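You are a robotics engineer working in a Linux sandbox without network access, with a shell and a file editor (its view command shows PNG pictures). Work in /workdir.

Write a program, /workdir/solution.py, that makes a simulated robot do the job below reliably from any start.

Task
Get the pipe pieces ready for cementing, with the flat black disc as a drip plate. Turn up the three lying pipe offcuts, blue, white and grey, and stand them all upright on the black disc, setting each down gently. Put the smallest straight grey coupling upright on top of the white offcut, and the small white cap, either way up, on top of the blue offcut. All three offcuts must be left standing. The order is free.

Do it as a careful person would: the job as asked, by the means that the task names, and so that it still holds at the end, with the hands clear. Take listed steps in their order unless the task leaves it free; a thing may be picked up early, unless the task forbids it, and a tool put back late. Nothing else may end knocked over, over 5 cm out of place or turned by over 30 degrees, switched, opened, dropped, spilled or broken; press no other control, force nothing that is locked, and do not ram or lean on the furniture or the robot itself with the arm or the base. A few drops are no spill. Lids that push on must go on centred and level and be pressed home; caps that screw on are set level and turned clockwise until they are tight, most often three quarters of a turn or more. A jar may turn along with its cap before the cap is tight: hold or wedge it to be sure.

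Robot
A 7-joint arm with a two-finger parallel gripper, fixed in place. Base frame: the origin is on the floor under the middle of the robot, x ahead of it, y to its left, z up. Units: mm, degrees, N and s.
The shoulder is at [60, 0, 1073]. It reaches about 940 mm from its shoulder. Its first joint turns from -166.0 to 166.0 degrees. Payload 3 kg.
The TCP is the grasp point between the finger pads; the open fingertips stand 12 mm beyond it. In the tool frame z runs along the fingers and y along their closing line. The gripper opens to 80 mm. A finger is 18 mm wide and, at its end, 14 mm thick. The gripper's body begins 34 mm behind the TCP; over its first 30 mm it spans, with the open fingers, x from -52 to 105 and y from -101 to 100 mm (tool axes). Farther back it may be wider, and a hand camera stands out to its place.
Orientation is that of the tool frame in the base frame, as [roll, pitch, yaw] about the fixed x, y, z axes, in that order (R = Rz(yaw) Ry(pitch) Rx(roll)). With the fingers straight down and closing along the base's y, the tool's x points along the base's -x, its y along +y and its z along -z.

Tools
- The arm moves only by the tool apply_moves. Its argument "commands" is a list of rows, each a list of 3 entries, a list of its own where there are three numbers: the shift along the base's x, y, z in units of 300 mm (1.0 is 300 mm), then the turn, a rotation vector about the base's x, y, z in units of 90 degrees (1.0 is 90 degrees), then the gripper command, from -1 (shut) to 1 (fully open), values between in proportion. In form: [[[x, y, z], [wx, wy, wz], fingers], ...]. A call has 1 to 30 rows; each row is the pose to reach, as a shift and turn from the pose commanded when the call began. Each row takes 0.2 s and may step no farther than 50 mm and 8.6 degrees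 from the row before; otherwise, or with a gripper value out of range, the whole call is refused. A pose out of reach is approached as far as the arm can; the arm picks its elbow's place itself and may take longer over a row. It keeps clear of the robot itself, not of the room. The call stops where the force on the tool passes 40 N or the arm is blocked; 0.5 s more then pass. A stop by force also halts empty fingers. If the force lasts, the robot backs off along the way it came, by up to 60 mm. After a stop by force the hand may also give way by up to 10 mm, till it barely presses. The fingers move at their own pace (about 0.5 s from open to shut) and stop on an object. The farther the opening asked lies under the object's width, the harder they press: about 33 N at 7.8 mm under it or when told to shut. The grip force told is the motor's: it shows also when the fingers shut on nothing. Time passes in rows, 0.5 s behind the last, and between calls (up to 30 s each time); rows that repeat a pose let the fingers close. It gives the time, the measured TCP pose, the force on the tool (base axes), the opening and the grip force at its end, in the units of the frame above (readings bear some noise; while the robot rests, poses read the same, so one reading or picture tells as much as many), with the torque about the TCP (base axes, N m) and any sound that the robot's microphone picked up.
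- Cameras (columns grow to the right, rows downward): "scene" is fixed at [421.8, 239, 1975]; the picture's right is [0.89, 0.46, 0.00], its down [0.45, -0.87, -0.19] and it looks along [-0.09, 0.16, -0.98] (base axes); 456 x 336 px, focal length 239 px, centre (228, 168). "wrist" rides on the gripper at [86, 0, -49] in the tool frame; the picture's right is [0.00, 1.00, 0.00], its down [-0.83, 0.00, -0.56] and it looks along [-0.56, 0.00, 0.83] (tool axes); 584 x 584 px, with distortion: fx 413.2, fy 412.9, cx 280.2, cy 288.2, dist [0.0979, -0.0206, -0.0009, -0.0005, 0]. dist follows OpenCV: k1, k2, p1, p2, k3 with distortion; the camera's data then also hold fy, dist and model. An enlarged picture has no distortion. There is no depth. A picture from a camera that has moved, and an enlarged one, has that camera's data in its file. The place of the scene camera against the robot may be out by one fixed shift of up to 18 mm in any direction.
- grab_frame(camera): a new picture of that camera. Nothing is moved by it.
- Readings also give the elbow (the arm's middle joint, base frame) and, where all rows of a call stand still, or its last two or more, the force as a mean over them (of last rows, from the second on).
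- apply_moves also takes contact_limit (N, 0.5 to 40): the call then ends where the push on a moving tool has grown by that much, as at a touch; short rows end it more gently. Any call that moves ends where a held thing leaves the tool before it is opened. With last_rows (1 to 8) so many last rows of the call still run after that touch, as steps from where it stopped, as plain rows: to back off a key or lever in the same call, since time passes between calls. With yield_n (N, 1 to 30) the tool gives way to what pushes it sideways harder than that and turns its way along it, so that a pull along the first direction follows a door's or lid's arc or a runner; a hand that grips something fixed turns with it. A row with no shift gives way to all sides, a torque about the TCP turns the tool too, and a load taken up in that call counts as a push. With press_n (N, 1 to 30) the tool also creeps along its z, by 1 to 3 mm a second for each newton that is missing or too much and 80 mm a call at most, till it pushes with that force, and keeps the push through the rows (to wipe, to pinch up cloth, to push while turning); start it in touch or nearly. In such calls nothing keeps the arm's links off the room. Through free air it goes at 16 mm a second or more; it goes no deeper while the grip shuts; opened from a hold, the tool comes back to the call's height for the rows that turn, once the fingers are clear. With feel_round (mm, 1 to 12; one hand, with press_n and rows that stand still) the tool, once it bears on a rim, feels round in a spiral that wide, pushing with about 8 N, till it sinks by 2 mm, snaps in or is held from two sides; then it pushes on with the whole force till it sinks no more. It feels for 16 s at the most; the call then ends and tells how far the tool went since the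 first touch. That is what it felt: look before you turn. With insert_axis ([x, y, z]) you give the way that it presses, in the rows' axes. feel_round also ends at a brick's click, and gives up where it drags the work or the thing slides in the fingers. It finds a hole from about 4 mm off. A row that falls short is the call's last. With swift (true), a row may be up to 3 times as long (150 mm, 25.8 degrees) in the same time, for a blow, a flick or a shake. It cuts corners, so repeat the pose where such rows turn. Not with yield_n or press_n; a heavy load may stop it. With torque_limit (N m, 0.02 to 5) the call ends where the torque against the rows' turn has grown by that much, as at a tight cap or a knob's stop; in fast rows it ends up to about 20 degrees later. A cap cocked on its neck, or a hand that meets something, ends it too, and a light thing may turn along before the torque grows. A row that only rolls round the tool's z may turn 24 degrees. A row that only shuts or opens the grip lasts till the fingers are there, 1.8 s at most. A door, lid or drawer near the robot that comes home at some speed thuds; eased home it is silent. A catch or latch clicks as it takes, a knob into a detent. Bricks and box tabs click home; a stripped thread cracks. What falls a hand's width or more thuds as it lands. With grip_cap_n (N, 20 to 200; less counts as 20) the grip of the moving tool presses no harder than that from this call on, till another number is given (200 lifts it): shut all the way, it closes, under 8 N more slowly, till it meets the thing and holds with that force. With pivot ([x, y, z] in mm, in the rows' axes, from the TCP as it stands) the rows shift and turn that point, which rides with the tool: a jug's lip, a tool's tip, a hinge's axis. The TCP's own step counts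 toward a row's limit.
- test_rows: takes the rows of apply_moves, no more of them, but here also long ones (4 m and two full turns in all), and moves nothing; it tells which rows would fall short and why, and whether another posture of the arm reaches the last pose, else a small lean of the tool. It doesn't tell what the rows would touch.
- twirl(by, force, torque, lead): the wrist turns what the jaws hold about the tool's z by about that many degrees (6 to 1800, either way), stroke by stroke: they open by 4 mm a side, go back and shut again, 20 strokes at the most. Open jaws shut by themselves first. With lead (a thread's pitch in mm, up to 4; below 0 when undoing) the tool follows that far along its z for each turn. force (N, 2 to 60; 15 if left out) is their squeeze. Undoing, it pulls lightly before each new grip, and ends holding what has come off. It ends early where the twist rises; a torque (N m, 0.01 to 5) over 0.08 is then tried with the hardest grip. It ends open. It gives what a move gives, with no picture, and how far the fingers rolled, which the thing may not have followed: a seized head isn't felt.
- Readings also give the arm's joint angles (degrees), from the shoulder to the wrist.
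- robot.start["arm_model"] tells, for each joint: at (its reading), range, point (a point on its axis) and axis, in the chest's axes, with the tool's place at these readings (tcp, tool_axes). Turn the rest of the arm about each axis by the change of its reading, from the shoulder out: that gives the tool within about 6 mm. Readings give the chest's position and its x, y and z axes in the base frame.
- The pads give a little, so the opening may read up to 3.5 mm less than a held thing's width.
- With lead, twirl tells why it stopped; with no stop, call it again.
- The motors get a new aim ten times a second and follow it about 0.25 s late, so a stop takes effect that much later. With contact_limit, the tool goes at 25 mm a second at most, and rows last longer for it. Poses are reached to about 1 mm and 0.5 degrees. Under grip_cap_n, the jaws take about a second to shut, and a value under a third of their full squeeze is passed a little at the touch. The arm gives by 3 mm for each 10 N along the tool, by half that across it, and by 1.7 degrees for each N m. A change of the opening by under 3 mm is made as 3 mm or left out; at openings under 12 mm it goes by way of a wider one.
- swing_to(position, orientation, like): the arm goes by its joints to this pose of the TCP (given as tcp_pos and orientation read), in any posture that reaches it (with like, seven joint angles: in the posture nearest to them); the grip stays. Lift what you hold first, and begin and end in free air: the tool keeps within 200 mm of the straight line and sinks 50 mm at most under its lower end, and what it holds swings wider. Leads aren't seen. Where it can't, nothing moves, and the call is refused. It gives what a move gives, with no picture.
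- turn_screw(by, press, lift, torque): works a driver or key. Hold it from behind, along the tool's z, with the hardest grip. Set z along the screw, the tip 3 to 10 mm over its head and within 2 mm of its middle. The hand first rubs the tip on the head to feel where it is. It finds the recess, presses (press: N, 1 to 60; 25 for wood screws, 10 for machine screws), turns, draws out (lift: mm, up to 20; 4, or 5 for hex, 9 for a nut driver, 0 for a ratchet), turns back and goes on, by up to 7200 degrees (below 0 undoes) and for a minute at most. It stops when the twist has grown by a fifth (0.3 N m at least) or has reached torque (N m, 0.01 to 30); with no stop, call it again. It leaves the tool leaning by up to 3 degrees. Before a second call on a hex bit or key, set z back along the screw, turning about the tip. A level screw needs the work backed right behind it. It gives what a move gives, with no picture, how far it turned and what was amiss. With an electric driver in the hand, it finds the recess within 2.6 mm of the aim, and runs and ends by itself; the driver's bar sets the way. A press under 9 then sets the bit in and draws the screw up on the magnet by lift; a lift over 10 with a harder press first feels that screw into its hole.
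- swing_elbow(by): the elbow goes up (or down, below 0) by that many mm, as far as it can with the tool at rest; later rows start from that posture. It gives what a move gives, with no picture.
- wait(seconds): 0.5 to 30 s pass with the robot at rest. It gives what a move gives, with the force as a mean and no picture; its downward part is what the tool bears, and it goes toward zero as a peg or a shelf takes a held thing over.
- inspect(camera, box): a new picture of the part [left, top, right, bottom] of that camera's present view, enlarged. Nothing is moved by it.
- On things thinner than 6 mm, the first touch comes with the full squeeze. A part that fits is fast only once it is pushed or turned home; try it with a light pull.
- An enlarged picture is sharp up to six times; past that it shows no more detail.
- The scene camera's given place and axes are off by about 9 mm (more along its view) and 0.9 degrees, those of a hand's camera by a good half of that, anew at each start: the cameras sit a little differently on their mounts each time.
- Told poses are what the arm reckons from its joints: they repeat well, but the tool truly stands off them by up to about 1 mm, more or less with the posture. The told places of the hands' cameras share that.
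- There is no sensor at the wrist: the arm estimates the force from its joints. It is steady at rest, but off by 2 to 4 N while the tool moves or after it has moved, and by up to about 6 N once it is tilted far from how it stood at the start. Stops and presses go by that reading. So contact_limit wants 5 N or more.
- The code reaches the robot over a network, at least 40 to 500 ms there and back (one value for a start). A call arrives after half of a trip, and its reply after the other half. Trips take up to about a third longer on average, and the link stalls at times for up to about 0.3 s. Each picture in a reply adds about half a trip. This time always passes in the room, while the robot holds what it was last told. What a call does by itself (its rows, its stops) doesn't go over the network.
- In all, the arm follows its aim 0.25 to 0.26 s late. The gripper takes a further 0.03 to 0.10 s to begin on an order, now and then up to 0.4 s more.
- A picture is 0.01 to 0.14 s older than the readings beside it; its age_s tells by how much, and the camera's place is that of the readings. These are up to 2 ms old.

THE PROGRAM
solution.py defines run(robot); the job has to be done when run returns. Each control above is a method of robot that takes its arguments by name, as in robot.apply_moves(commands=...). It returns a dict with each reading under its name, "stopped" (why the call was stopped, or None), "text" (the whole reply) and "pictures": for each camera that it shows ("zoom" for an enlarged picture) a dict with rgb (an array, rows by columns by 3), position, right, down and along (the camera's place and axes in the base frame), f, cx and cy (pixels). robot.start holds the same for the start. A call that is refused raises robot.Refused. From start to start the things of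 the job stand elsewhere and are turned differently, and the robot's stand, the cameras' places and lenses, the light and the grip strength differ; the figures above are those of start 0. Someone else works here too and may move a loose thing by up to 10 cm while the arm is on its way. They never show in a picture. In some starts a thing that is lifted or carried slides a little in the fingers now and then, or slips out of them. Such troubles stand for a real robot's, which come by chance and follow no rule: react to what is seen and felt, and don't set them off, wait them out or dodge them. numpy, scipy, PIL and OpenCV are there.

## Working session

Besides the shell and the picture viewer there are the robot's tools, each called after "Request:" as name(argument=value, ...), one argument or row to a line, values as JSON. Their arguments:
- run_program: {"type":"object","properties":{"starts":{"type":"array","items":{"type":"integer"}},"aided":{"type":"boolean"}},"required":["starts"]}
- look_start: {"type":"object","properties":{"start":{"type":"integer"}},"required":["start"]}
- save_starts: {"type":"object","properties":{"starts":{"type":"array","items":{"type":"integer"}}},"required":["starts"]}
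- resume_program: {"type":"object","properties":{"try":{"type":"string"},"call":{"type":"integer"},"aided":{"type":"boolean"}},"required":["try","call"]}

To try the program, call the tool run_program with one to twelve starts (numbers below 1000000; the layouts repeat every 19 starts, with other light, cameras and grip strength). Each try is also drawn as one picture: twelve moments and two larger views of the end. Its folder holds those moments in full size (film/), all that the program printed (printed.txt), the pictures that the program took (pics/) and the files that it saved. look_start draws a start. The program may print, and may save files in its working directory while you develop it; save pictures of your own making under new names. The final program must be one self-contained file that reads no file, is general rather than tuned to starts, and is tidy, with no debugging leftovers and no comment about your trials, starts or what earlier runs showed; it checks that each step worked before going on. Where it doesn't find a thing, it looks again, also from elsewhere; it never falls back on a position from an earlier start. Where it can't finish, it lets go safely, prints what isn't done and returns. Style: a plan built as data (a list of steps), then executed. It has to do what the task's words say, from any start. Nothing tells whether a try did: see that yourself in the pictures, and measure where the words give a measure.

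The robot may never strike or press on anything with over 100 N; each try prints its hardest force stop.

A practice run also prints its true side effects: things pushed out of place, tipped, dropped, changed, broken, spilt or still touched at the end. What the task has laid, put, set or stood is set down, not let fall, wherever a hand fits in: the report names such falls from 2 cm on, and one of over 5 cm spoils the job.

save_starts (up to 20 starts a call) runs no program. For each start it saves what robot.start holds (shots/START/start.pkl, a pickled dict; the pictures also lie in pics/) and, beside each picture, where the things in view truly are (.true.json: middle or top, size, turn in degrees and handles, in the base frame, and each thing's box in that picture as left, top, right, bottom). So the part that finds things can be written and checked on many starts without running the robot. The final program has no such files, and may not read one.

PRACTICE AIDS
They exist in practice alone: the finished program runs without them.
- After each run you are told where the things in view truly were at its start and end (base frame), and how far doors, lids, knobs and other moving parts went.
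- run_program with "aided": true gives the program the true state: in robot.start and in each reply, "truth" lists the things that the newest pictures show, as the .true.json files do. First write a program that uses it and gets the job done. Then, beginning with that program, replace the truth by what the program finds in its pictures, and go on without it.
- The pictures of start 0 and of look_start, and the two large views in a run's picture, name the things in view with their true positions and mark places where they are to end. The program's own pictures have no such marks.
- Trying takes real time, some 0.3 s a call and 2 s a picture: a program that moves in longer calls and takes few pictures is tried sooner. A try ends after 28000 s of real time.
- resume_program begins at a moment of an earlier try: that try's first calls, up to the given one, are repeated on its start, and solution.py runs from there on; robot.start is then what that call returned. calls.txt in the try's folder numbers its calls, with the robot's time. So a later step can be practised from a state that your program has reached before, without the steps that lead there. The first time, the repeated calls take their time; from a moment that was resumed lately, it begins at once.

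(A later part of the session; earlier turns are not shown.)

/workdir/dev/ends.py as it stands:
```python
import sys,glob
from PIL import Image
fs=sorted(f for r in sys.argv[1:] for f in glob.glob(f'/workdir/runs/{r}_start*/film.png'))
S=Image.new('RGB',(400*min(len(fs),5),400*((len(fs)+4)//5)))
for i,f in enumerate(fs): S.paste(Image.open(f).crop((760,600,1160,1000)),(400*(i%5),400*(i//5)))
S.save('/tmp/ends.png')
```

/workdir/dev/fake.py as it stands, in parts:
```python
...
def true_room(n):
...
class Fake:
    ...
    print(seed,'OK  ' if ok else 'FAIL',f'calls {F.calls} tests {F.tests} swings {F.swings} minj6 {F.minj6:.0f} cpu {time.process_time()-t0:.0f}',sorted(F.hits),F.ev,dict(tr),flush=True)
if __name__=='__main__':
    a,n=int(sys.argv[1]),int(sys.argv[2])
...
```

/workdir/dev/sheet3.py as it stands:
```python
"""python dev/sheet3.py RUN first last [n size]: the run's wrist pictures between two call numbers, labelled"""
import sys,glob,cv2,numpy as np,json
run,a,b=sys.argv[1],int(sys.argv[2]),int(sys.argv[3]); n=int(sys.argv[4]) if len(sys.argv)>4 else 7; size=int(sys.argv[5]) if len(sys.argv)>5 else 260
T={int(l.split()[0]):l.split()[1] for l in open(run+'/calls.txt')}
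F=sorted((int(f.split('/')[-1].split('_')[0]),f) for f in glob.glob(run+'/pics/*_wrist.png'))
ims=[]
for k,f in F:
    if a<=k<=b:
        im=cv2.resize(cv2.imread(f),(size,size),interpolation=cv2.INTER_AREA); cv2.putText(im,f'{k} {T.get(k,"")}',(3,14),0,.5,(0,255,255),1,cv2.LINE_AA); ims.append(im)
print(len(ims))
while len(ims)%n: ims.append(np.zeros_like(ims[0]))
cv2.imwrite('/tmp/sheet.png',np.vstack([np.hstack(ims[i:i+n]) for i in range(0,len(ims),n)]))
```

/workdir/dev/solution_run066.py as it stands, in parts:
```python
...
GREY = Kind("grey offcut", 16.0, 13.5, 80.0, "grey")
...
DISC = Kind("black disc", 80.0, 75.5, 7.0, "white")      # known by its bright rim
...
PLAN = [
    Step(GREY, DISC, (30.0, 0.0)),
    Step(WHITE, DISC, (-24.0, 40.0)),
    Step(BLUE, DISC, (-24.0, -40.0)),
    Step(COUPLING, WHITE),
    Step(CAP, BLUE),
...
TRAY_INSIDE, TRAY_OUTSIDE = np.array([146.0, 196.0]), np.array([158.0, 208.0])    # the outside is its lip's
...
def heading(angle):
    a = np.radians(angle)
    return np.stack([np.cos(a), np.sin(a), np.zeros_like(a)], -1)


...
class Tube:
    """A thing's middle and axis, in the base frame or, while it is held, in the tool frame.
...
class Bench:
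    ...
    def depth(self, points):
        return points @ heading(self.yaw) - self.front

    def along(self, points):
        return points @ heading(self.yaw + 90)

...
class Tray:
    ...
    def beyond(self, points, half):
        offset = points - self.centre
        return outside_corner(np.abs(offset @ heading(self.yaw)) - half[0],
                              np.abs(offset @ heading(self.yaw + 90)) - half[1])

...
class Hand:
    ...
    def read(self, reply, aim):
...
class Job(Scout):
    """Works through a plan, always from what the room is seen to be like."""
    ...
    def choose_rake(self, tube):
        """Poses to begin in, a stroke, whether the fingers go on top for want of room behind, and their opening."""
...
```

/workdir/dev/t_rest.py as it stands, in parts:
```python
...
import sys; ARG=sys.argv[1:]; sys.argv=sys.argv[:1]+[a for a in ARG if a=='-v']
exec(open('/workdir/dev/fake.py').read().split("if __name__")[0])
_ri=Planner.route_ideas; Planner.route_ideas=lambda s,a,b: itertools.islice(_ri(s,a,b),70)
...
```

View /tmp/sheet.png

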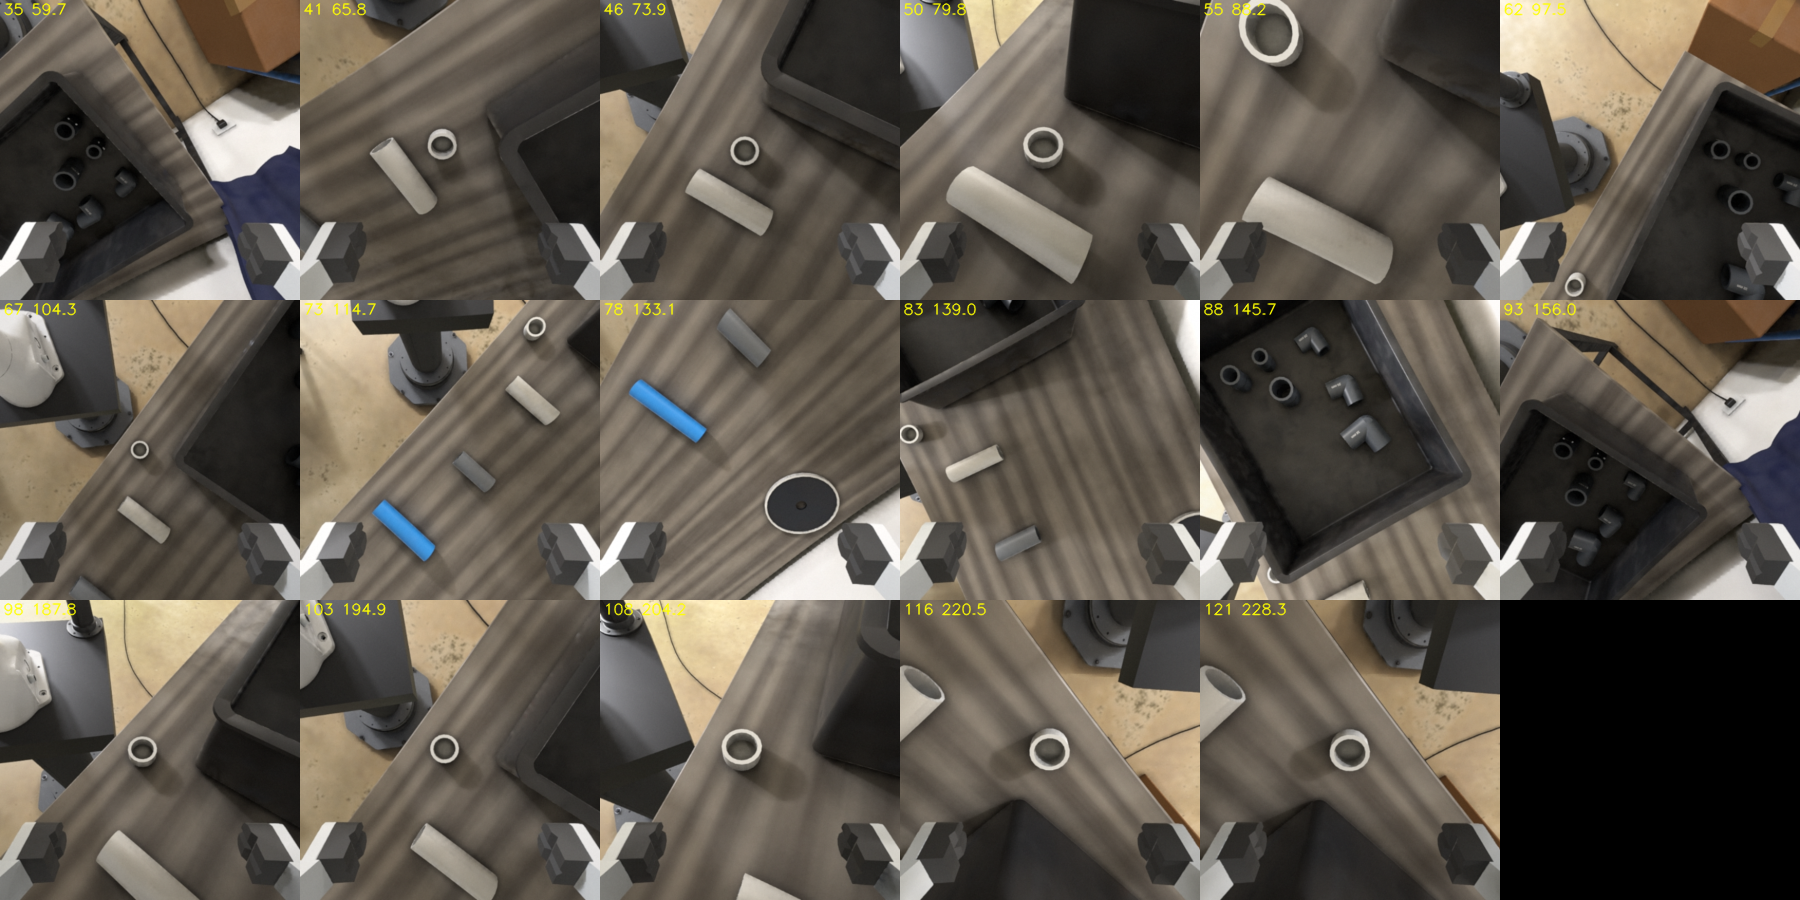

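Request:
run_program(
  starts=[547,548,549,550,551],
)

```text
start 547: the program ran to its end; ended at 392 s after 220 calls; force stops 0; side effects: none; picture: runs/067_start547/film.png
truly, at the start (base frame, mm): pipe offcut middle [560.0, -160.0, 875.0], turned -90.0 degrees; reactor disc middle [818.0, -453.0, 863.0], turned 117.0 degrees; pipe coupling middle [631.0, 300.0, 884.0], turned 178.0 degrees; pipe offcut middle [570.0, -330.0, 875.0], turned -90.0 degrees; pipe offcut middle [545.0, -500.0, 875.0], turned -90.0 degrees; end cap middle [650.0, -327.0, 868.0], turned -34.0 degrees; cable gland middle [925.0, -150.0, 1219.0], turned 123.0 degrees; small parts bin middle [925.0, -150.0, 1230.0], turned 180.0 degrees; pipe elbow middle [736.0, 95.0, 883.0], turned -167.0 degrees; parts tray middle [670.0, 170.0, 915.0], turned -177.0 degrees; flare nut middle [925.0, -260.0, 1214.0], turned 56.0 degrees; small parts bin middle [925.0, -260.0, 1230.0], turned 180.0 degrees; thread tape middle [925.0, 70.0, 1182.0], turned 124.0 degrees; small parts bin middle [925.0, 70.0, 1200.0], turned 180.0 degrees
truly, at the end (base frame, mm): pipe offcut middle [817.0, -411.0, 917.0], turned -164.0 degrees; reactor disc middle [818.0, -453.0, 863.0], turned 117.0 degrees; pipe coupling middle [819.0, -413.0, 987.0], turned 26.0 degrees; pipe offcut middle [847.0, -470.0, 907.0], turned -151.0 degrees; pipe offcut middle [779.0, -477.0, 932.0], turned 26.0 degrees; end cap middle [781.0, -476.0, 1005.0], turned 164.0 degrees; thread tape middle [925.0, -370.0, 1212.0], turned -64.0 degrees; small parts bin middle [925.0, -370.0, 1230.0], turned 180.0 degrees; flare nut middle [925.0, -260.0, 1214.0], turned 56.0 degrees; small parts bin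 middle [925.0, -260.0, 1230.0], turned 180.0 degrees; cable gland middle [925.0, -150.0, 1219.0], turned 123.0 degrees; small parts bin middle [925.0, -150.0, 1230.0], turned 180.0 degrees

start 548: the program ran to its end; ended at 382 s after 231 calls; force stops 0; side effects: none; picture: runs/067_start548/film.png
truly, at the start (base frame, mm): pipe offcut middle [438.0, 212.0, 875.0], turned -45.0 degrees; reactor disc middle [719.0, 296.0, 863.0], turned -94.0 degrees; pipe coupling middle [163.0, 588.0, 884.0], turned -136.0 degrees; pipe offcut middle [566.0, 99.0, 875.0], turned -45.0 degrees; pipe offcut middle [668.0, -39.0, 875.0], turned -45.0 degrees; end cap middle [544.0, -30.0, 868.0], turned 58.0 degrees
truly, at the end (base frame, mm): pipe offcut middle [681.0, 323.0, 917.0], turned -2.0 degrees; reactor disc middle [719.0, 296.0, 863.0], turned -94.0 degrees; pipe coupling middle [683.0, 323.0, 987.0], turned 104.0 degrees; pipe offcut middle [745.0, 309.0, 907.0], turned 24.0 degrees; pipe offcut middle [713.0, 252.0, 932.0], turned 36.0 degrees; end cap middle [714.0, 255.0, 1005.0], turned -8.0 degrees; small parts bin middle [845.0, 322.0, 1230.0], turned -135.0 degrees; flare nut middle [767.0, 400.0, 1214.0], turned 101.0 degrees; small parts bin middle [767.0, 400.0, 1230.0], turned -135.0 degrees; small parts bin middle [689.0, 477.0, 1230.0], turned -135.0 degrees

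start 549: the program ran to its end; ended at 910 s after 524 calls; force stops 0; side effects: none; picture: runs/067_start549/film.png
truly, at the start (base frame, mm): pipe offcut middle [509.0, 283.0, 875.0], turned -45.0 degrees; reactor disc middle [768.0, 301.0, 863.0], turned -22.0 degrees; pipe coupling middle [233.0, 659.0, 884.0], turned -136.0 degrees; pipe offcut middle [636.0, 170.0, 875.0], turned -45.0 degrees; pipe offcut middle [739.0, 32.0, 875.0], turned -45.0 degrees; end cap middle [589.0, 374.0, 868.0], turned -50.0 degrees
truly, at the end (base frame, mm): pipe offcut middle [731.0, 330.0, 917.0], turned 17.0 degrees; reactor disc middle [768.0, 301.0, 863.0], turned -21.0 degrees; pipe coupling middle [732.0, 328.0, 987.0], turned 19.0 degrees; pipe offcut middle [792.0, 313.0, 907.0], turned 9.0 degrees; pipe offcut middle [761.0, 257.0, 932.0], turned -161.0 degrees; end cap middle [762.0, 258.0, 1005.0], turned 20.0 degrees; small parts bin middle [916.0, 392.0, 1230.0], turned -135.0 degrees; flare nut middle [838.0, 470.0, 1214.0], turned 101.0 degrees; small parts bin middle [838.0, 470.0, 1230.0], turned -135.0 degrees; cable gland middle [760.0, 548.0, 1219.0], turned 168.0 degrees; small parts bin middle [760.0, 548.0, 1230.0], turned -135.0 degrees
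Trying again: the white offcut has moved.
Trying again: the blue offcut is no longer in the fingers.
Trying again: the smallest coupling is no longer in the fingers.
Trying again: the smallest coupling is no longer in the fingers.
Trying again: the smallest coupling is no longer in the fingers.
Trying again: the white cap is no longer in the fingers.

start 550: the program ran to its end; ended at 350 s after 223 calls; force stops 0; side effects: none; picture: runs/067_start550/film.png
truly, at the start (base frame, mm): pipe offcut middle [403.0, 248.0, 875.0], turned -45.0 degrees; reactor disc middle [675.0, 359.0, 863.0], turned 12.0 degrees; pipe coupling middle [127.0, 623.0, 884.0], turned -136.0 degrees; pipe offcut middle [530.0, 134.0, 875.0], turned -45.0 degrees; pipe offcut middle [633.0, -3.0, 875.0], turned -45.0 degrees; end cap middle [626.0, 109.0, 868.0], turned 128.0 degrees; pipe coupling middle [94.0, 575.0, 887.0], turned -121.0 degrees; pipe coupling middle [185.0, 580.0, 892.0], turned -131.0 degrees; parts tray middle [247.0, 559.0, 915.0], turned -132.0 degrees; pipe elbow middle [347.0, 553.0, 883.0], turned -122.0 degrees; pipe elbow middle [283.0, 620.0, 880.0], turned -138.0 degrees; pipe elbow middle [198.0, 684.0, 877.0], turned -126.0 degrees
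truly, at the end (base frame, mm): pipe offcut middle [634.0, 383.0, 917.0], turned 4.0 degrees; reactor disc middle [675.0, 359.0, 863.0], turned 12.0 degrees; pipe coupling middle [635.0, 383.0, 987.0], turned 106.0 degrees; pipe offcut middle [699.0, 376.0, 907.0], turned 15.0 degrees; pipe offcut middle [674.0, 315.0, 932.0], turned 27.0 degrees; end cap middle [675.0, 317.0, 1005.0], turned 39.0 degrees; thread tape middle [810.0, 357.0, 1212.0], turned -19.0 degrees; small parts bin middle [810.0, 357.0, 1230.0], turned -135.0 degrees; flare nut middle [732.0, 435.0, 1214.0], turned 101.0 degrees; small parts bin middle [732.0, 435.0, 1230.0], turned -135.0 degrees; cable gland middle [654.0, 513.0, 1219.0], turned 168.0 degrees; small parts bin middle [654.0, 513.0, 1230.0], turned -135.0 degrees

start 551: the program ran to its end; ended at 363 s after 224 calls; force stops 0; side effects: none; picture: runs/067_start551/film.png
truly, at the start (base frame, mm): pipe offcut middle [474.0, 318.0, 875.0], turned -45.0 degrees; reactor disc middle [699.0, 397.0, 863.0], turned 31.0 degrees; pipe coupling middle [198.0, 694.0, 884.0], turned -136.0 degrees; pipe offcut middle [601.0, 205.0, 875.0], turned -45.0 degrees; pipe offcut middle [704.0, 67.0, 875.0], turned -45.0 degrees; end cap middle [650.0, 91.0, 868.0], turned 6.0 degrees
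truly, at the end (base frame, mm): pipe offcut middle [660.0, 418.0, 917.0], turned -10.0 degrees; reactor disc middle [699.0, 397.0, 863.0], turned 31.0 degrees; pipe coupling middle [662.0, 418.0, 987.0], turned 104.0 degrees; pipe offcut middle [725.0, 411.0, 907.0], turned 16.0 degrees; pipe offcut middle [700.0, 352.0, 932.0], turned 28.0 degrees; end cap middle [700.0, 354.0, 1005.0], turned -64.0 degrees; thread tape middle [880.0, 428.0, 1212.0], turned -19.0 degrees; small parts bin middle [880.0, 428.0, 1230.0], turned -135.0 degrees; flare nut middle [803.0, 506.0, 1214.0], turned 101.0 degrees; small parts bin middle [803.0, 506.0, 1230.0], turned -135.0 degrees; cable gland middle [725.0, 583.0, 1219.0], turned 168.0 degrees; small parts bin middle [725.0, 583.0, 1230.0], turned -135.0 degrees
```

```bash
cd /workdir; python dev/ends.py 067; python dev/sheet3.py runs/067_start549 215 530 9 220
```

```text
46
```

View /tmp/ends.png

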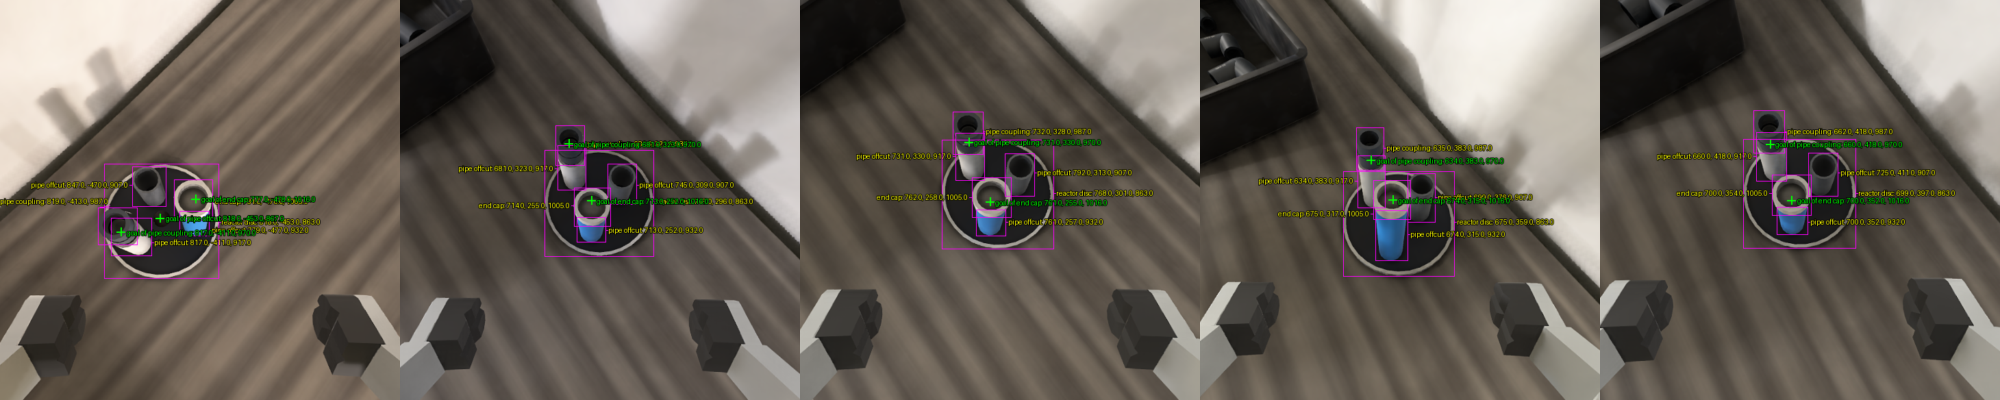

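View /tmp/sheet.png

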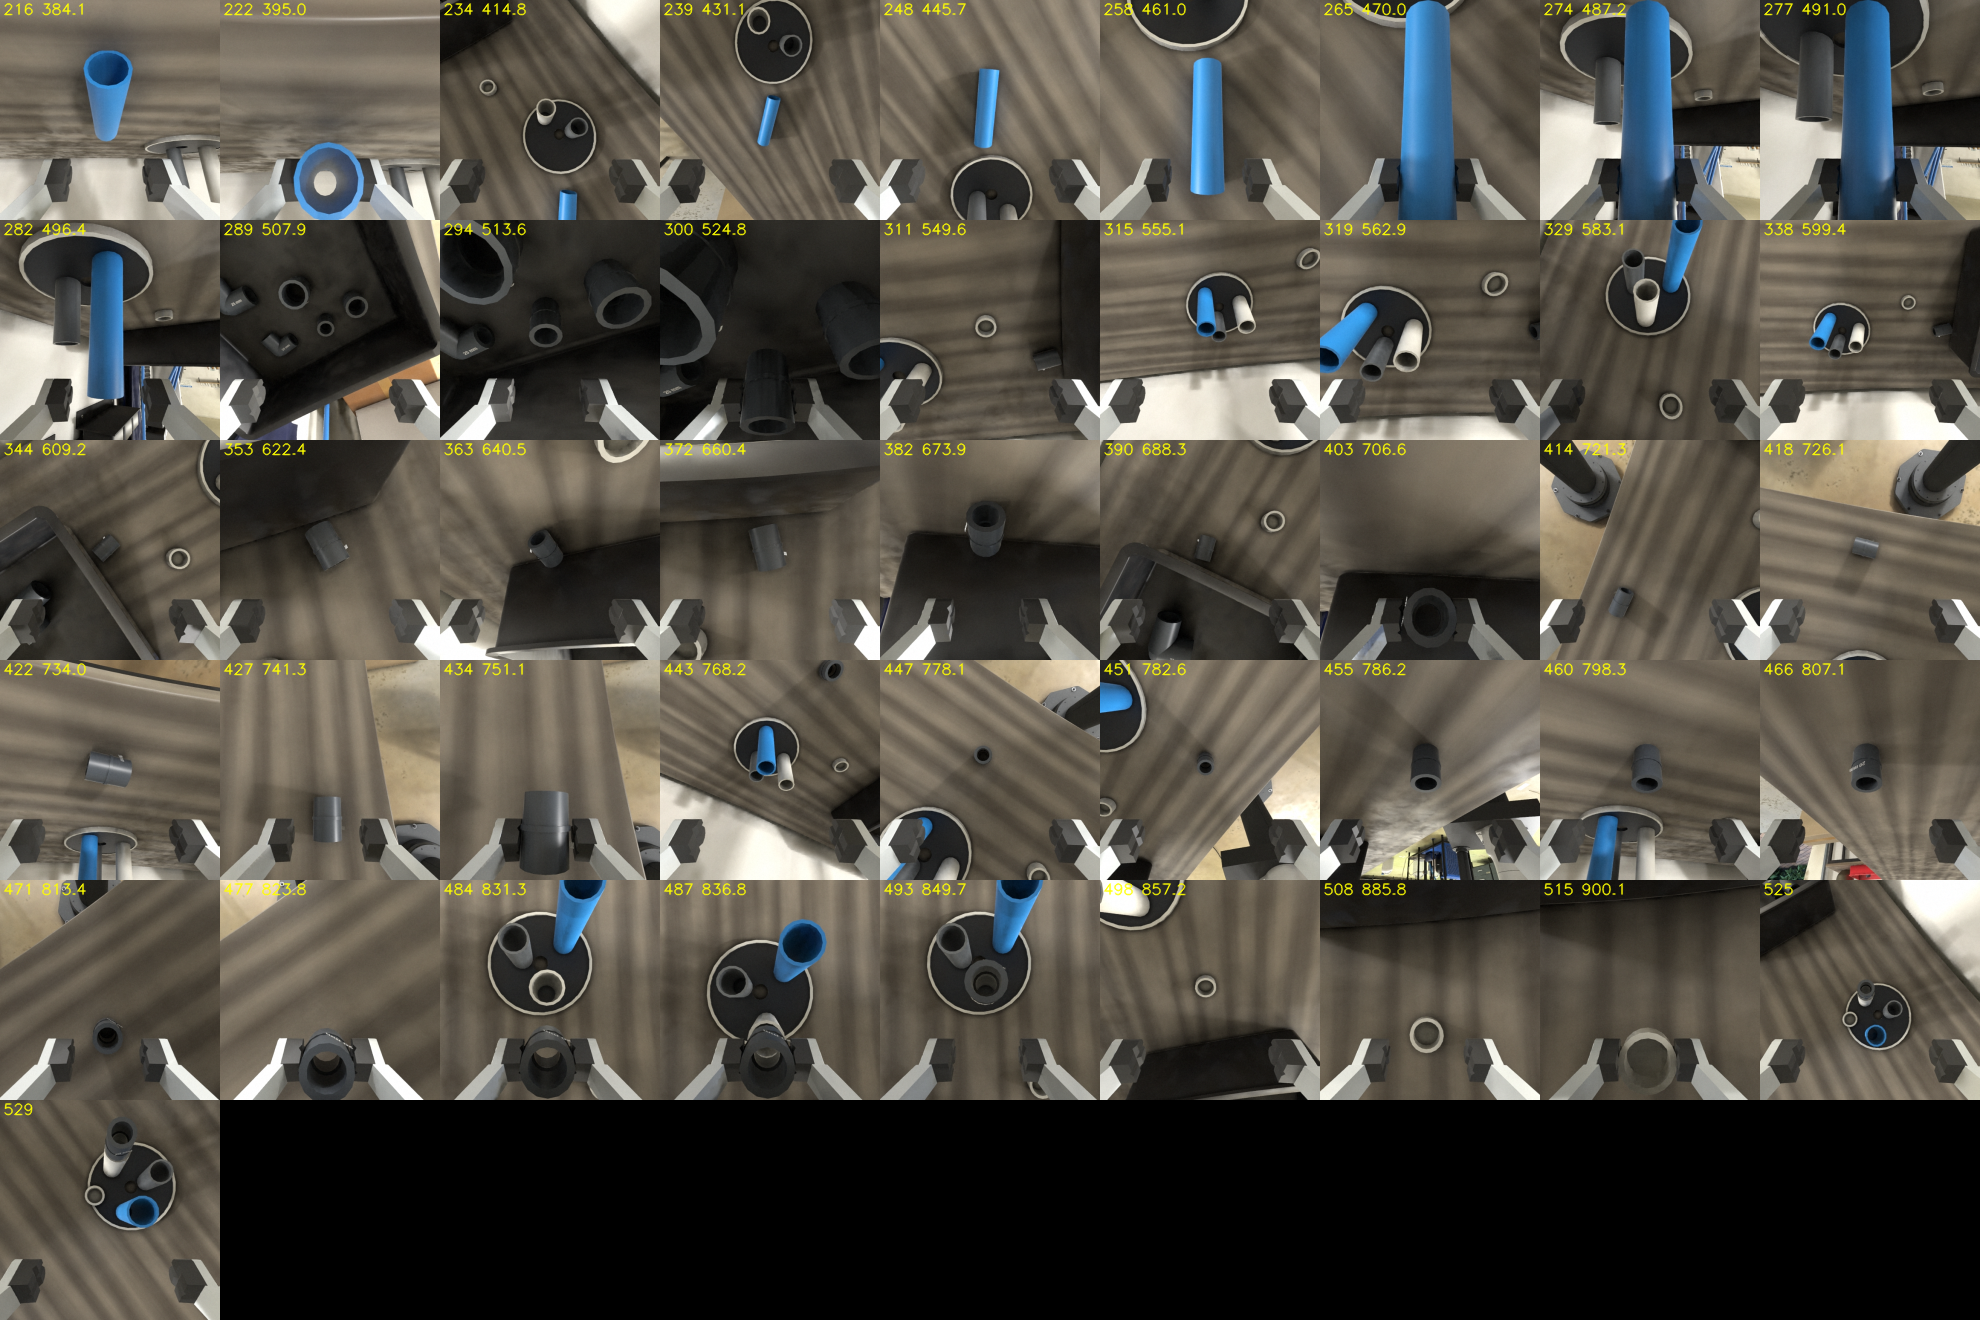

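Request:
run_program(
  starts=[552,553,554,555,556],
)

```text
start 552: the program ran to its end; ended at 1832 s after 959 calls; force stops 0; side effects: none; picture: runs/068_start552/film.png
truly, at the start (base frame, mm): pipe offcut middle [438.0, 354.0, 875.0], turned -45.0 degrees; reactor disc middle [617.0, 482.0, 863.0], turned 40.0 degrees; pipe coupling middle [163.0, 729.0, 884.0], turned -136.0 degrees; pipe offcut middle [566.0, 240.0, 875.0], turned -45.0 degrees; pipe offcut middle [668.0, 103.0, 875.0], turned -45.0 degrees; end cap middle [518.0, 403.0, 868.0], turned -21.0 degrees
truly, at the end (base frame, mm): pipe offcut middle [606.0, 487.0, 917.0], turned -1.0 degrees; reactor disc middle [649.0, 468.0, 863.0], turned 45.0 degrees; pipe coupling middle [607.0, 486.0, 987.0], turned 153.0 degrees; pipe offcut middle [670.0, 488.0, 907.0], turned -34.0 degrees; pipe offcut middle [653.0, 424.0, 932.0], turned 36.0 degrees; end cap middle [653.0, 426.0, 1005.0], turned -4.0 degrees; thread tape middle [845.0, 463.0, 1212.0], turned -19.0 degrees; small parts bin middle [845.0, 463.0, 1230.0], turned -135.0 degrees; flare nut middle [767.0, 541.0, 1214.0], turned 101.0 degrees; small parts bin middle [767.0, 541.0, 1230.0], turned -135.0 degrees; cable gland middle [689.0, 619.0, 1219.0], turned 168.0 degrees; small parts bin middle [689.0, 619.0, 1230.0], turned -135.0 degrees; thread tape middle [534.0, 774.0, 1182.0], turned 169.0 degrees
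Trying again: the grey offcut is no longer in the fingers.
Trying again: the hand met something over the grey offcut.
Trying again: the grey offcut is still out of the fingers' reach.
Trying again: the grey offcut has moved.
Trying again: the grey offcut is still out of the fingers' reach.
Trying again: the hand met something over the grey offcut.
Trying again: the hand met something over the grey offcut.
Trying again: the hand met something over the grey offcut.
Trying again: the hand met something over the grey offcut.
Trying again: the grey offcut is no longer in the fingers.

start 553: the program ran to its end; ended at 446 s after 276 calls; force stops 0; side effects: none; picture: runs/068_start553/film.png
truly, at the start (base frame, mm): pipe offcut middle [510.0, -110.0, 875.0], turned -90.0 degrees; reactor disc middle [844.0, -178.0, 863.0], turned -145.0 degrees; pipe coupling middle [581.0, 351.0, 884.0], turned 179.0 degrees; pipe offcut middle [520.0, -280.0, 875.0], turned -90.0 degrees; pipe offcut middle [495.0, -450.0, 875.0], turned -90.0 degrees; end cap middle [436.0, -166.0, 868.0], turned -4.0 degrees; parts tray middle [620.0, 220.0, 915.0], turned -177.0 degrees; pipe coupling middle [591.0, 279.0, 892.0], turned -176.0 degrees; pipe coupling middle [523.0, 340.0, 887.0], turned -166.0 degrees; pipe elbow middle [686.0, 145.0, 883.0], turned -167.0 degrees; pipe elbow middle [688.0, 238.0, 880.0], turned 177.0 degrees
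truly, at the end (base frame, mm): pipe offcut middle [831.0, -134.0, 917.0], turned -55.0 degrees; reactor disc middle [844.0, -178.0, 863.0], turned -145.0 degrees; pipe coupling middle [832.0, -135.0, 987.0], turned 102.0 degrees; pipe offcut middle [875.0, -185.0, 907.0], turned -73.0 degrees; pipe offcut middle [814.0, -209.0, 932.0], turned -30.0 degrees; end cap middle [815.0, -207.0, 1005.0], turned 154.0 degrees; thread tape middle [875.0, 120.0, 1182.0], turned 124.0 degrees; small parts bin middle [875.0, 120.0, 1200.0], turned -180.0 degrees; pipe elbow middle [686.0, 145.0, 883.0], turned -167.0 degrees; flare nut middle [875.0, 230.0, 1184.0], turned 160.0 degrees; small parts bin middle [875.0, 230.0, 1200.0], turned -180.0 degrees

start 554: the program ran to its end; ended at 412 s after 225 calls; force stops 0; side effects: none; picture: runs/068_start554/film.png
truly, at the start (base frame, mm): pipe offcut middle [438.0, 283.0, 875.0], turned -45.0 degrees; reactor disc middle [893.0, 218.0, 863.0], turned -66.0 degrees; pipe coupling middle [163.0, 659.0, 884.0], turned -136.0 degrees; pipe offcut middle [566.0, 170.0, 875.0], turned -45.0 degrees; pipe offcut middle [668.0, 32.0, 875.0], turned -45.0 degrees; end cap middle [480.0, 207.0, 868.0], turned -140.0 degrees; parts tray middle [283.0, 594.0, 915.0], turned -132.0 degrees; pipe coupling middle [220.0, 615.0, 892.0], turned -131.0 degrees; pipe coupling middle [129.0, 610.0, 887.0], turned -121.0 degrees; pipe elbow middle [382.0, 588.0, 883.0], turned -122.0 degrees
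truly, at the end (base frame, mm): pipe offcut middle [862.0, 250.0, 917.0], turned -118.0 degrees; reactor disc middle [893.0, 218.0, 863.0], turned -66.0 degrees; pipe coupling middle [862.0, 249.0, 987.0], turned 38.0 degrees; pipe offcut middle [921.0, 226.0, 907.0], turned -106.0 degrees; pipe offcut middle [880.0, 176.0, 932.0], turned -19.0 degrees; end cap middle [880.0, 179.0, 1005.0], turned -13.0 degrees; thread tape middle [845.0, 392.0, 1212.0], turned -19.0 degrees; small parts bin middle [845.0, 392.0, 1230.0], turned -135.0 degrees; flare nut middle [767.0, 470.0, 1214.0], turned 101.0 degrees; small parts bin middle [767.0, 470.0, 1230.0], turned -135.0 degrees; cable gland middle [689.0, 548.0, 1219.0], turned 168.0 degrees; small parts bin middle [689.0, 548.0, 1230.0], turned -135.0 degrees

start 555: the program ran to its end; ended at 1549 s after 882 calls; force stops 0; side effects: none; picture: runs/068_start555/film.png
truly, at the start (base frame, mm): pipe offcut middle [403.0, 318.0, 875.0], turned -45.0 degrees; reactor disc middle [677.0, 484.0, 863.0], turned -59.0 degrees; pipe coupling middle [127.0, 694.0, 884.0], turned -136.0 degrees; pipe offcut middle [530.0, 205.0, 875.0], turned -45.0 degrees; pipe offcut middle [633.0, 67.0, 875.0], turned -45.0 degrees; end cap middle [598.0, 112.0, 868.0], turned 135.0 degrees
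truly, at the end (base frame, mm): pipe offcut middle [636.0, 501.0, 917.0], turned -148.0 degrees; reactor disc middle [677.0, 484.0, 863.0], turned -59.0 degrees; pipe coupling middle [634.0, 501.0, 987.0], turned 153.0 degrees; pipe offcut middle [699.0, 501.0, 907.0], turned -7.0 degrees; pipe offcut middle [684.0, 439.0, 932.0], turned 20.0 degrees; end cap middle [683.0, 442.0, 1005.0], turned -37.0 degrees; flare nut middle [732.0, 506.0, 1214.0], turned 101.0 degrees; small parts bin middle [732.0, 506.0, 1230.0], turned -135.0 degrees; cable gland middle [654.0, 583.0, 1219.0], turned 168.0 degrees; small parts bin middle [654.0, 583.0, 1230.0], turned -135.0 degrees; thread tape middle [810.0, 428.0, 1212.0], turned -19.0 degrees; small parts bin middle [810.0, 428.0, 1230.0], turned -135.0 degrees; thread tape middle [499.0, 739.0, 1182.0], turned 169.0 degrees; small parts bin middle [499.0, 739.0, 1200.0], turned -135.0 degrees; pipe elbow middle [347.0, 623.0, 883.0], turned -122.0 degrees; flare nut middle [421.0, 817.0, 1184.0], turned -155.0 degrees
Trying again: the white offcut is no longer in the fingers.
Trying again: the smallest coupling is no longer in the fingers.
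Trying again: the fingers did not close on the smallest coupling.
Trying again: the smallest coupling is still out of the fingers' reach.
Trying again: the smallest coupling is still out of the fingers' reach.
Trying again: the smallest coupling is still out of the fingers' reach.

start 556: the program ran to its end; ended at 468 s after 256 calls; force stops 0; side effects: none; picture: runs/068_start556/film.png
truly, at the start (base frame, mm): pipe offcut middle [438.0, 283.0, 875.0], turned -45.0 degrees; reactor disc middle [767.0, 320.0, 863.0], turned 17.0 degrees; pipe coupling middle [163.0, 659.0, 884.0], turned -136.0 degrees; pipe offcut middle [566.0, 170.0, 875.0], turned -45.0 degrees; pipe offcut middle [668.0, 32.0, 875.0], turned -45.0 degrees; end cap middle [608.0, 100.0, 868.0], turned 81.0 degrees
truly, at the end (base frame, mm): pipe offcut middle [731.0, 347.0, 917.0], turned -18.0 degrees; reactor disc middle [767.0, 320.0, 863.0], turned 17.0 degrees; pipe coupling middle [731.0, 346.0, 987.0], turned 61.0 degrees; pipe offcut middle [794.0, 333.0, 907.0], turned 9.0 degrees; pipe offcut middle [763.0, 276.0, 932.0], turned 21.0 degrees; end cap middle [763.0, 277.0, 1005.0], turned -13.0 degrees; small parts bin middle [845.0, 392.0, 1230.0], turned -135.0 degrees; small parts bin middle [767.0, 470.0, 1230.0], turned -135.0 degrees; cable gland middle [689.0, 548.0, 1219.0], turned 168.0 degrees; small parts bin middle [689.0, 548.0, 1230.0], turned -135.0 degrees
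Trying again: the fingers did not close on the smallest coupling.
```

```bash
cd /workdir; python dev/sheet3.py runs/068_start552 70 760 12 160; head -c 600 runs/068_start552/calls.txt; wc -l runs/068_start552/calls.txt
```

```text
95
1 0.7 s test_rows
2 5.4 s apply_moves
3 6.6 s swing_elbow
4 8.0 s wait
5 8.4 s grab_frame
6 9.1 s test_rows
7 11.9 s apply_moves
8 13.3 s wait
9 13.7 s grab_frame
10 14.4 s test_rows
11 17.3 s apply_moves
12 18.7 s wait
13 19.1 s grab_frame
14 21.1 s test_rows
15 23.2 s apply_moves
16 24.6 s wait
17 25.0 s grab_frame
18 25.6 s test_rows
19 29.3 s apply_moves
20 30.7 s wait
21 31.1 s grab_frame
22 31.8 s test_rows
23 34.3 s apply_moves
24 35.6 s wait
25 36.0 s grab_frame
26 36.7 s test_rows
27 39.6 s apply_moves
28 40.8 s swing_elbow
29 42.1 s wait
30 42.5 s grab_frame
31 55.4 s test_rows
32 59959 runs/068_start552/calls.txt
```

View /tmp/sheet.png

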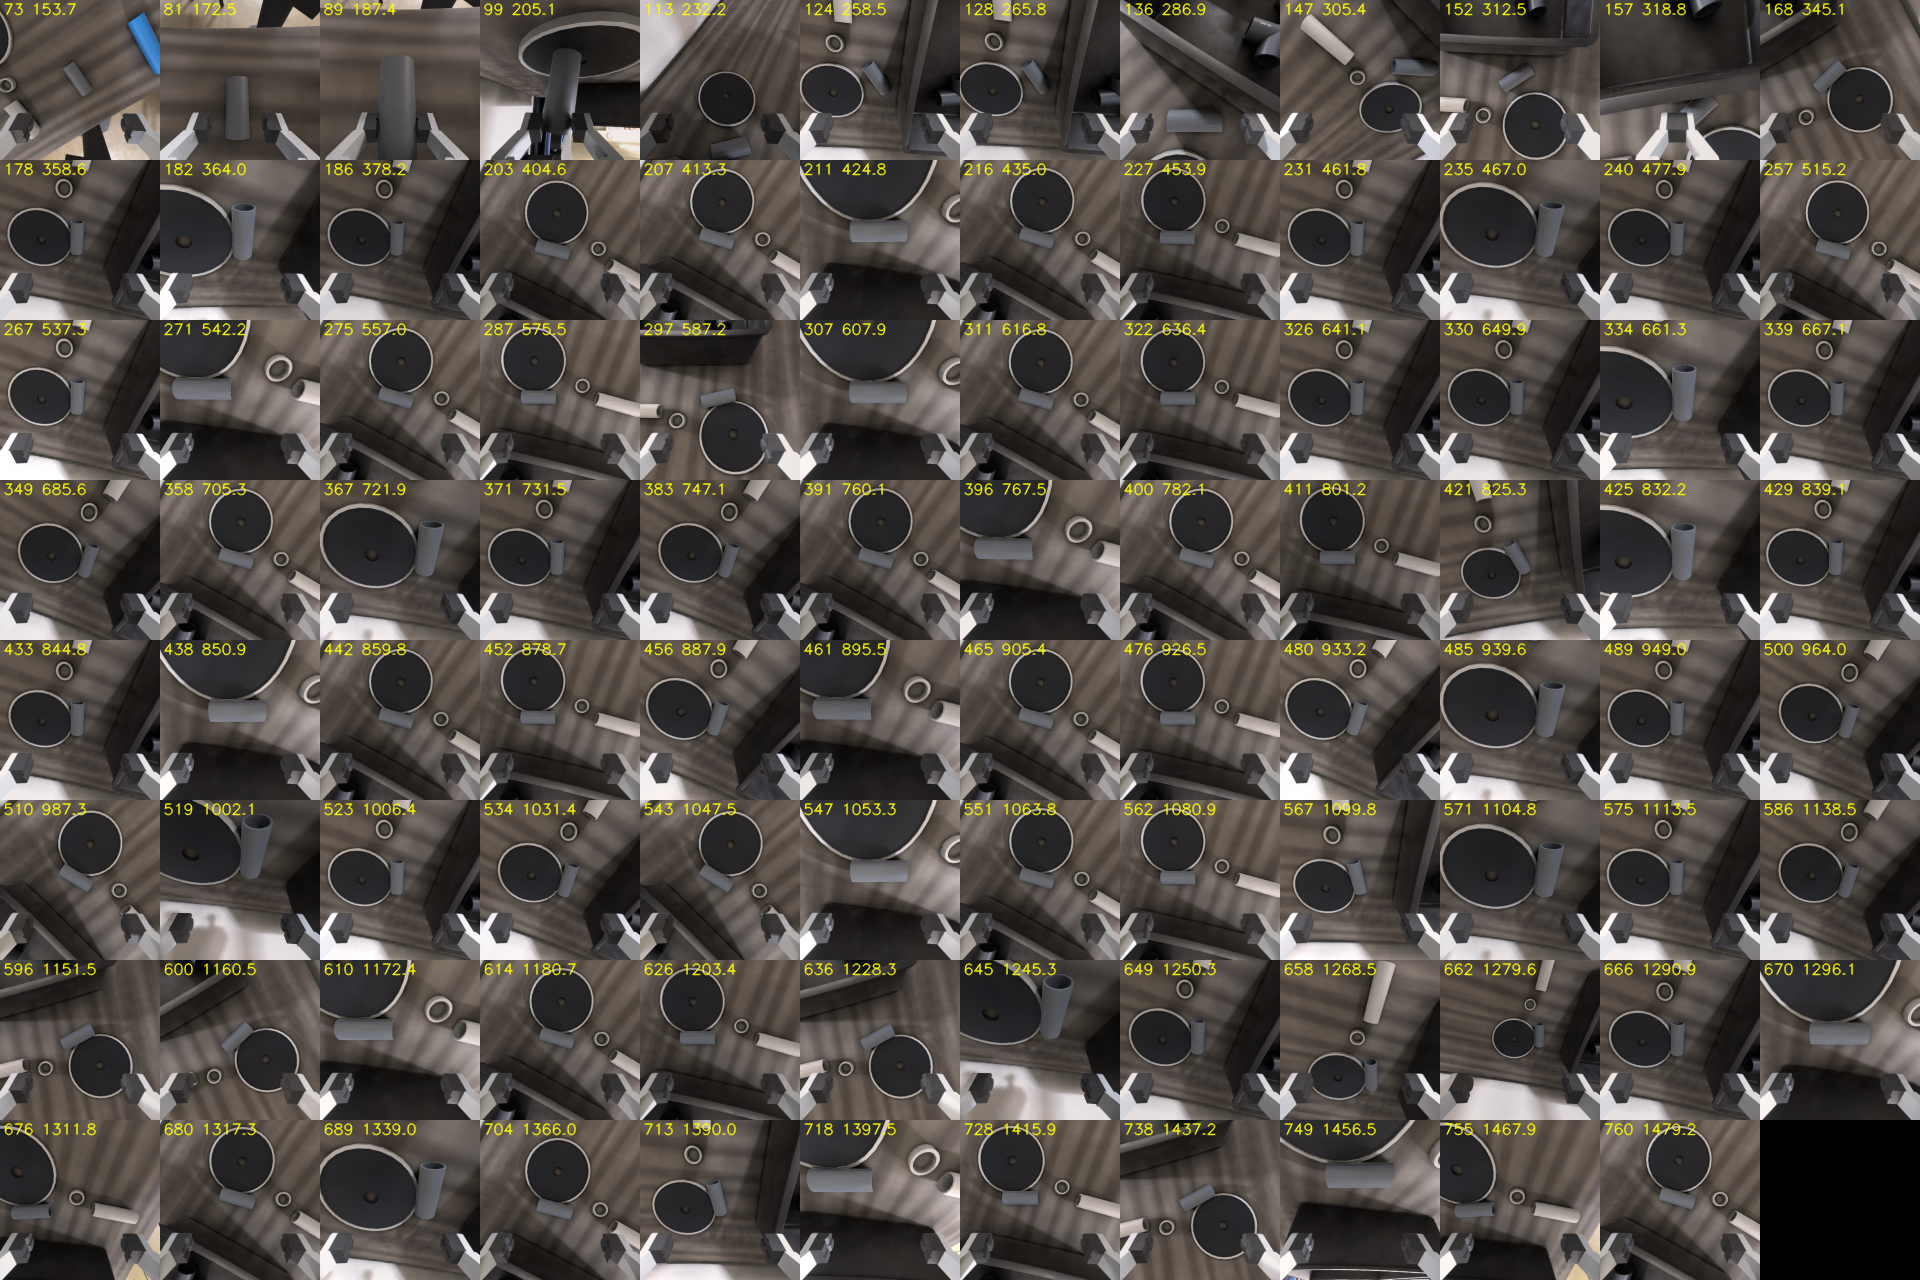

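```bash
cd /workdir; cat > /tmp/d552.py <<'E'
import sys; A=sys.argv[1:]; sys.argv=sys.argv[:1]
exec(open('/workdir/dev/fake.py').read().split("if __name__")[0])
for n in range(19):
    r=true_room(n); print(n,round(r.bench.depth(r.tubes[DISC].centre)),round(r.tray.beyond(r.tubes[DISC].centre,TRAY_INSIDE)-4-80),end=' | ')
print()
F=Fake(1); job=Job(F,PLAN); r=F.room; room=job.room
room.bench=replace(r.bench,doubt=10,low_from=r.bench.along(r.tray.centre)-208); room.tray=r.tray; room.tubes=dict(r.tubes); room.elbows=r.elbows; room.span=(-400,300)
t=room.tubes[GREY]=Tube(GREY,np.r_[(r.tubes[DISC].centre+94*heading(140))[:2],875.2],heading(50))
print(r.tray.beyond(t.centre,TRAY_INSIDE)-4)
for i in range(8):
    c=job.choose_rake(t); print(c[0][0].round(),c[1].round(),c[2:]); job.past_strokes.append((t.centre,c[1],c[2]))
E
python /tmp/d552.py; python dev/sheet3.py runs/068_start555 225 800 12 160
```

```text
0 339 158 | 1 341 91 | 2 458 137 | 3 400 425 | 4 435 139 | 5 383 264 | 6 314 172 | 7 478 154 | 8 287 334 | 9 290 405 | 10 438 394 | 11 304 245 | 12 298 243 | 13 359 274 | 14 427 407 | 15 382 350 | 16 382 196 | 17 320 224 | 18 396 171 | 
77.22225968901023
[525. 559. 901. 140.  20.   0.] [ 34. -29.   0.] (False, 0.0)
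[547. 545. 898. 140.   0.  -0.] [-40. -48.   0.] (False, 80.0)
[581. 512. 903.  50.   0.   0.] [ 34. -29.   0.] (True, 80.0)
[515. 506. 903. 140.   0.  -0.] [-40. -48.   0.] (True, 80.0)
[525. 559. 901. 140.  20.   0.] [ 34. -29.   0.] (False, 0.0)
[547. 545. 898. 140.   0.  -0.] [-40. -48.   0.] (False, 80.0)
[581. 512. 903.  50.   0.   0.] [ 34. -29.   0.] (True, 80.0)
[515. 506. 903. 140.   0.  -0.] [-40. -48.   0.] (True, 80.0)
73
```

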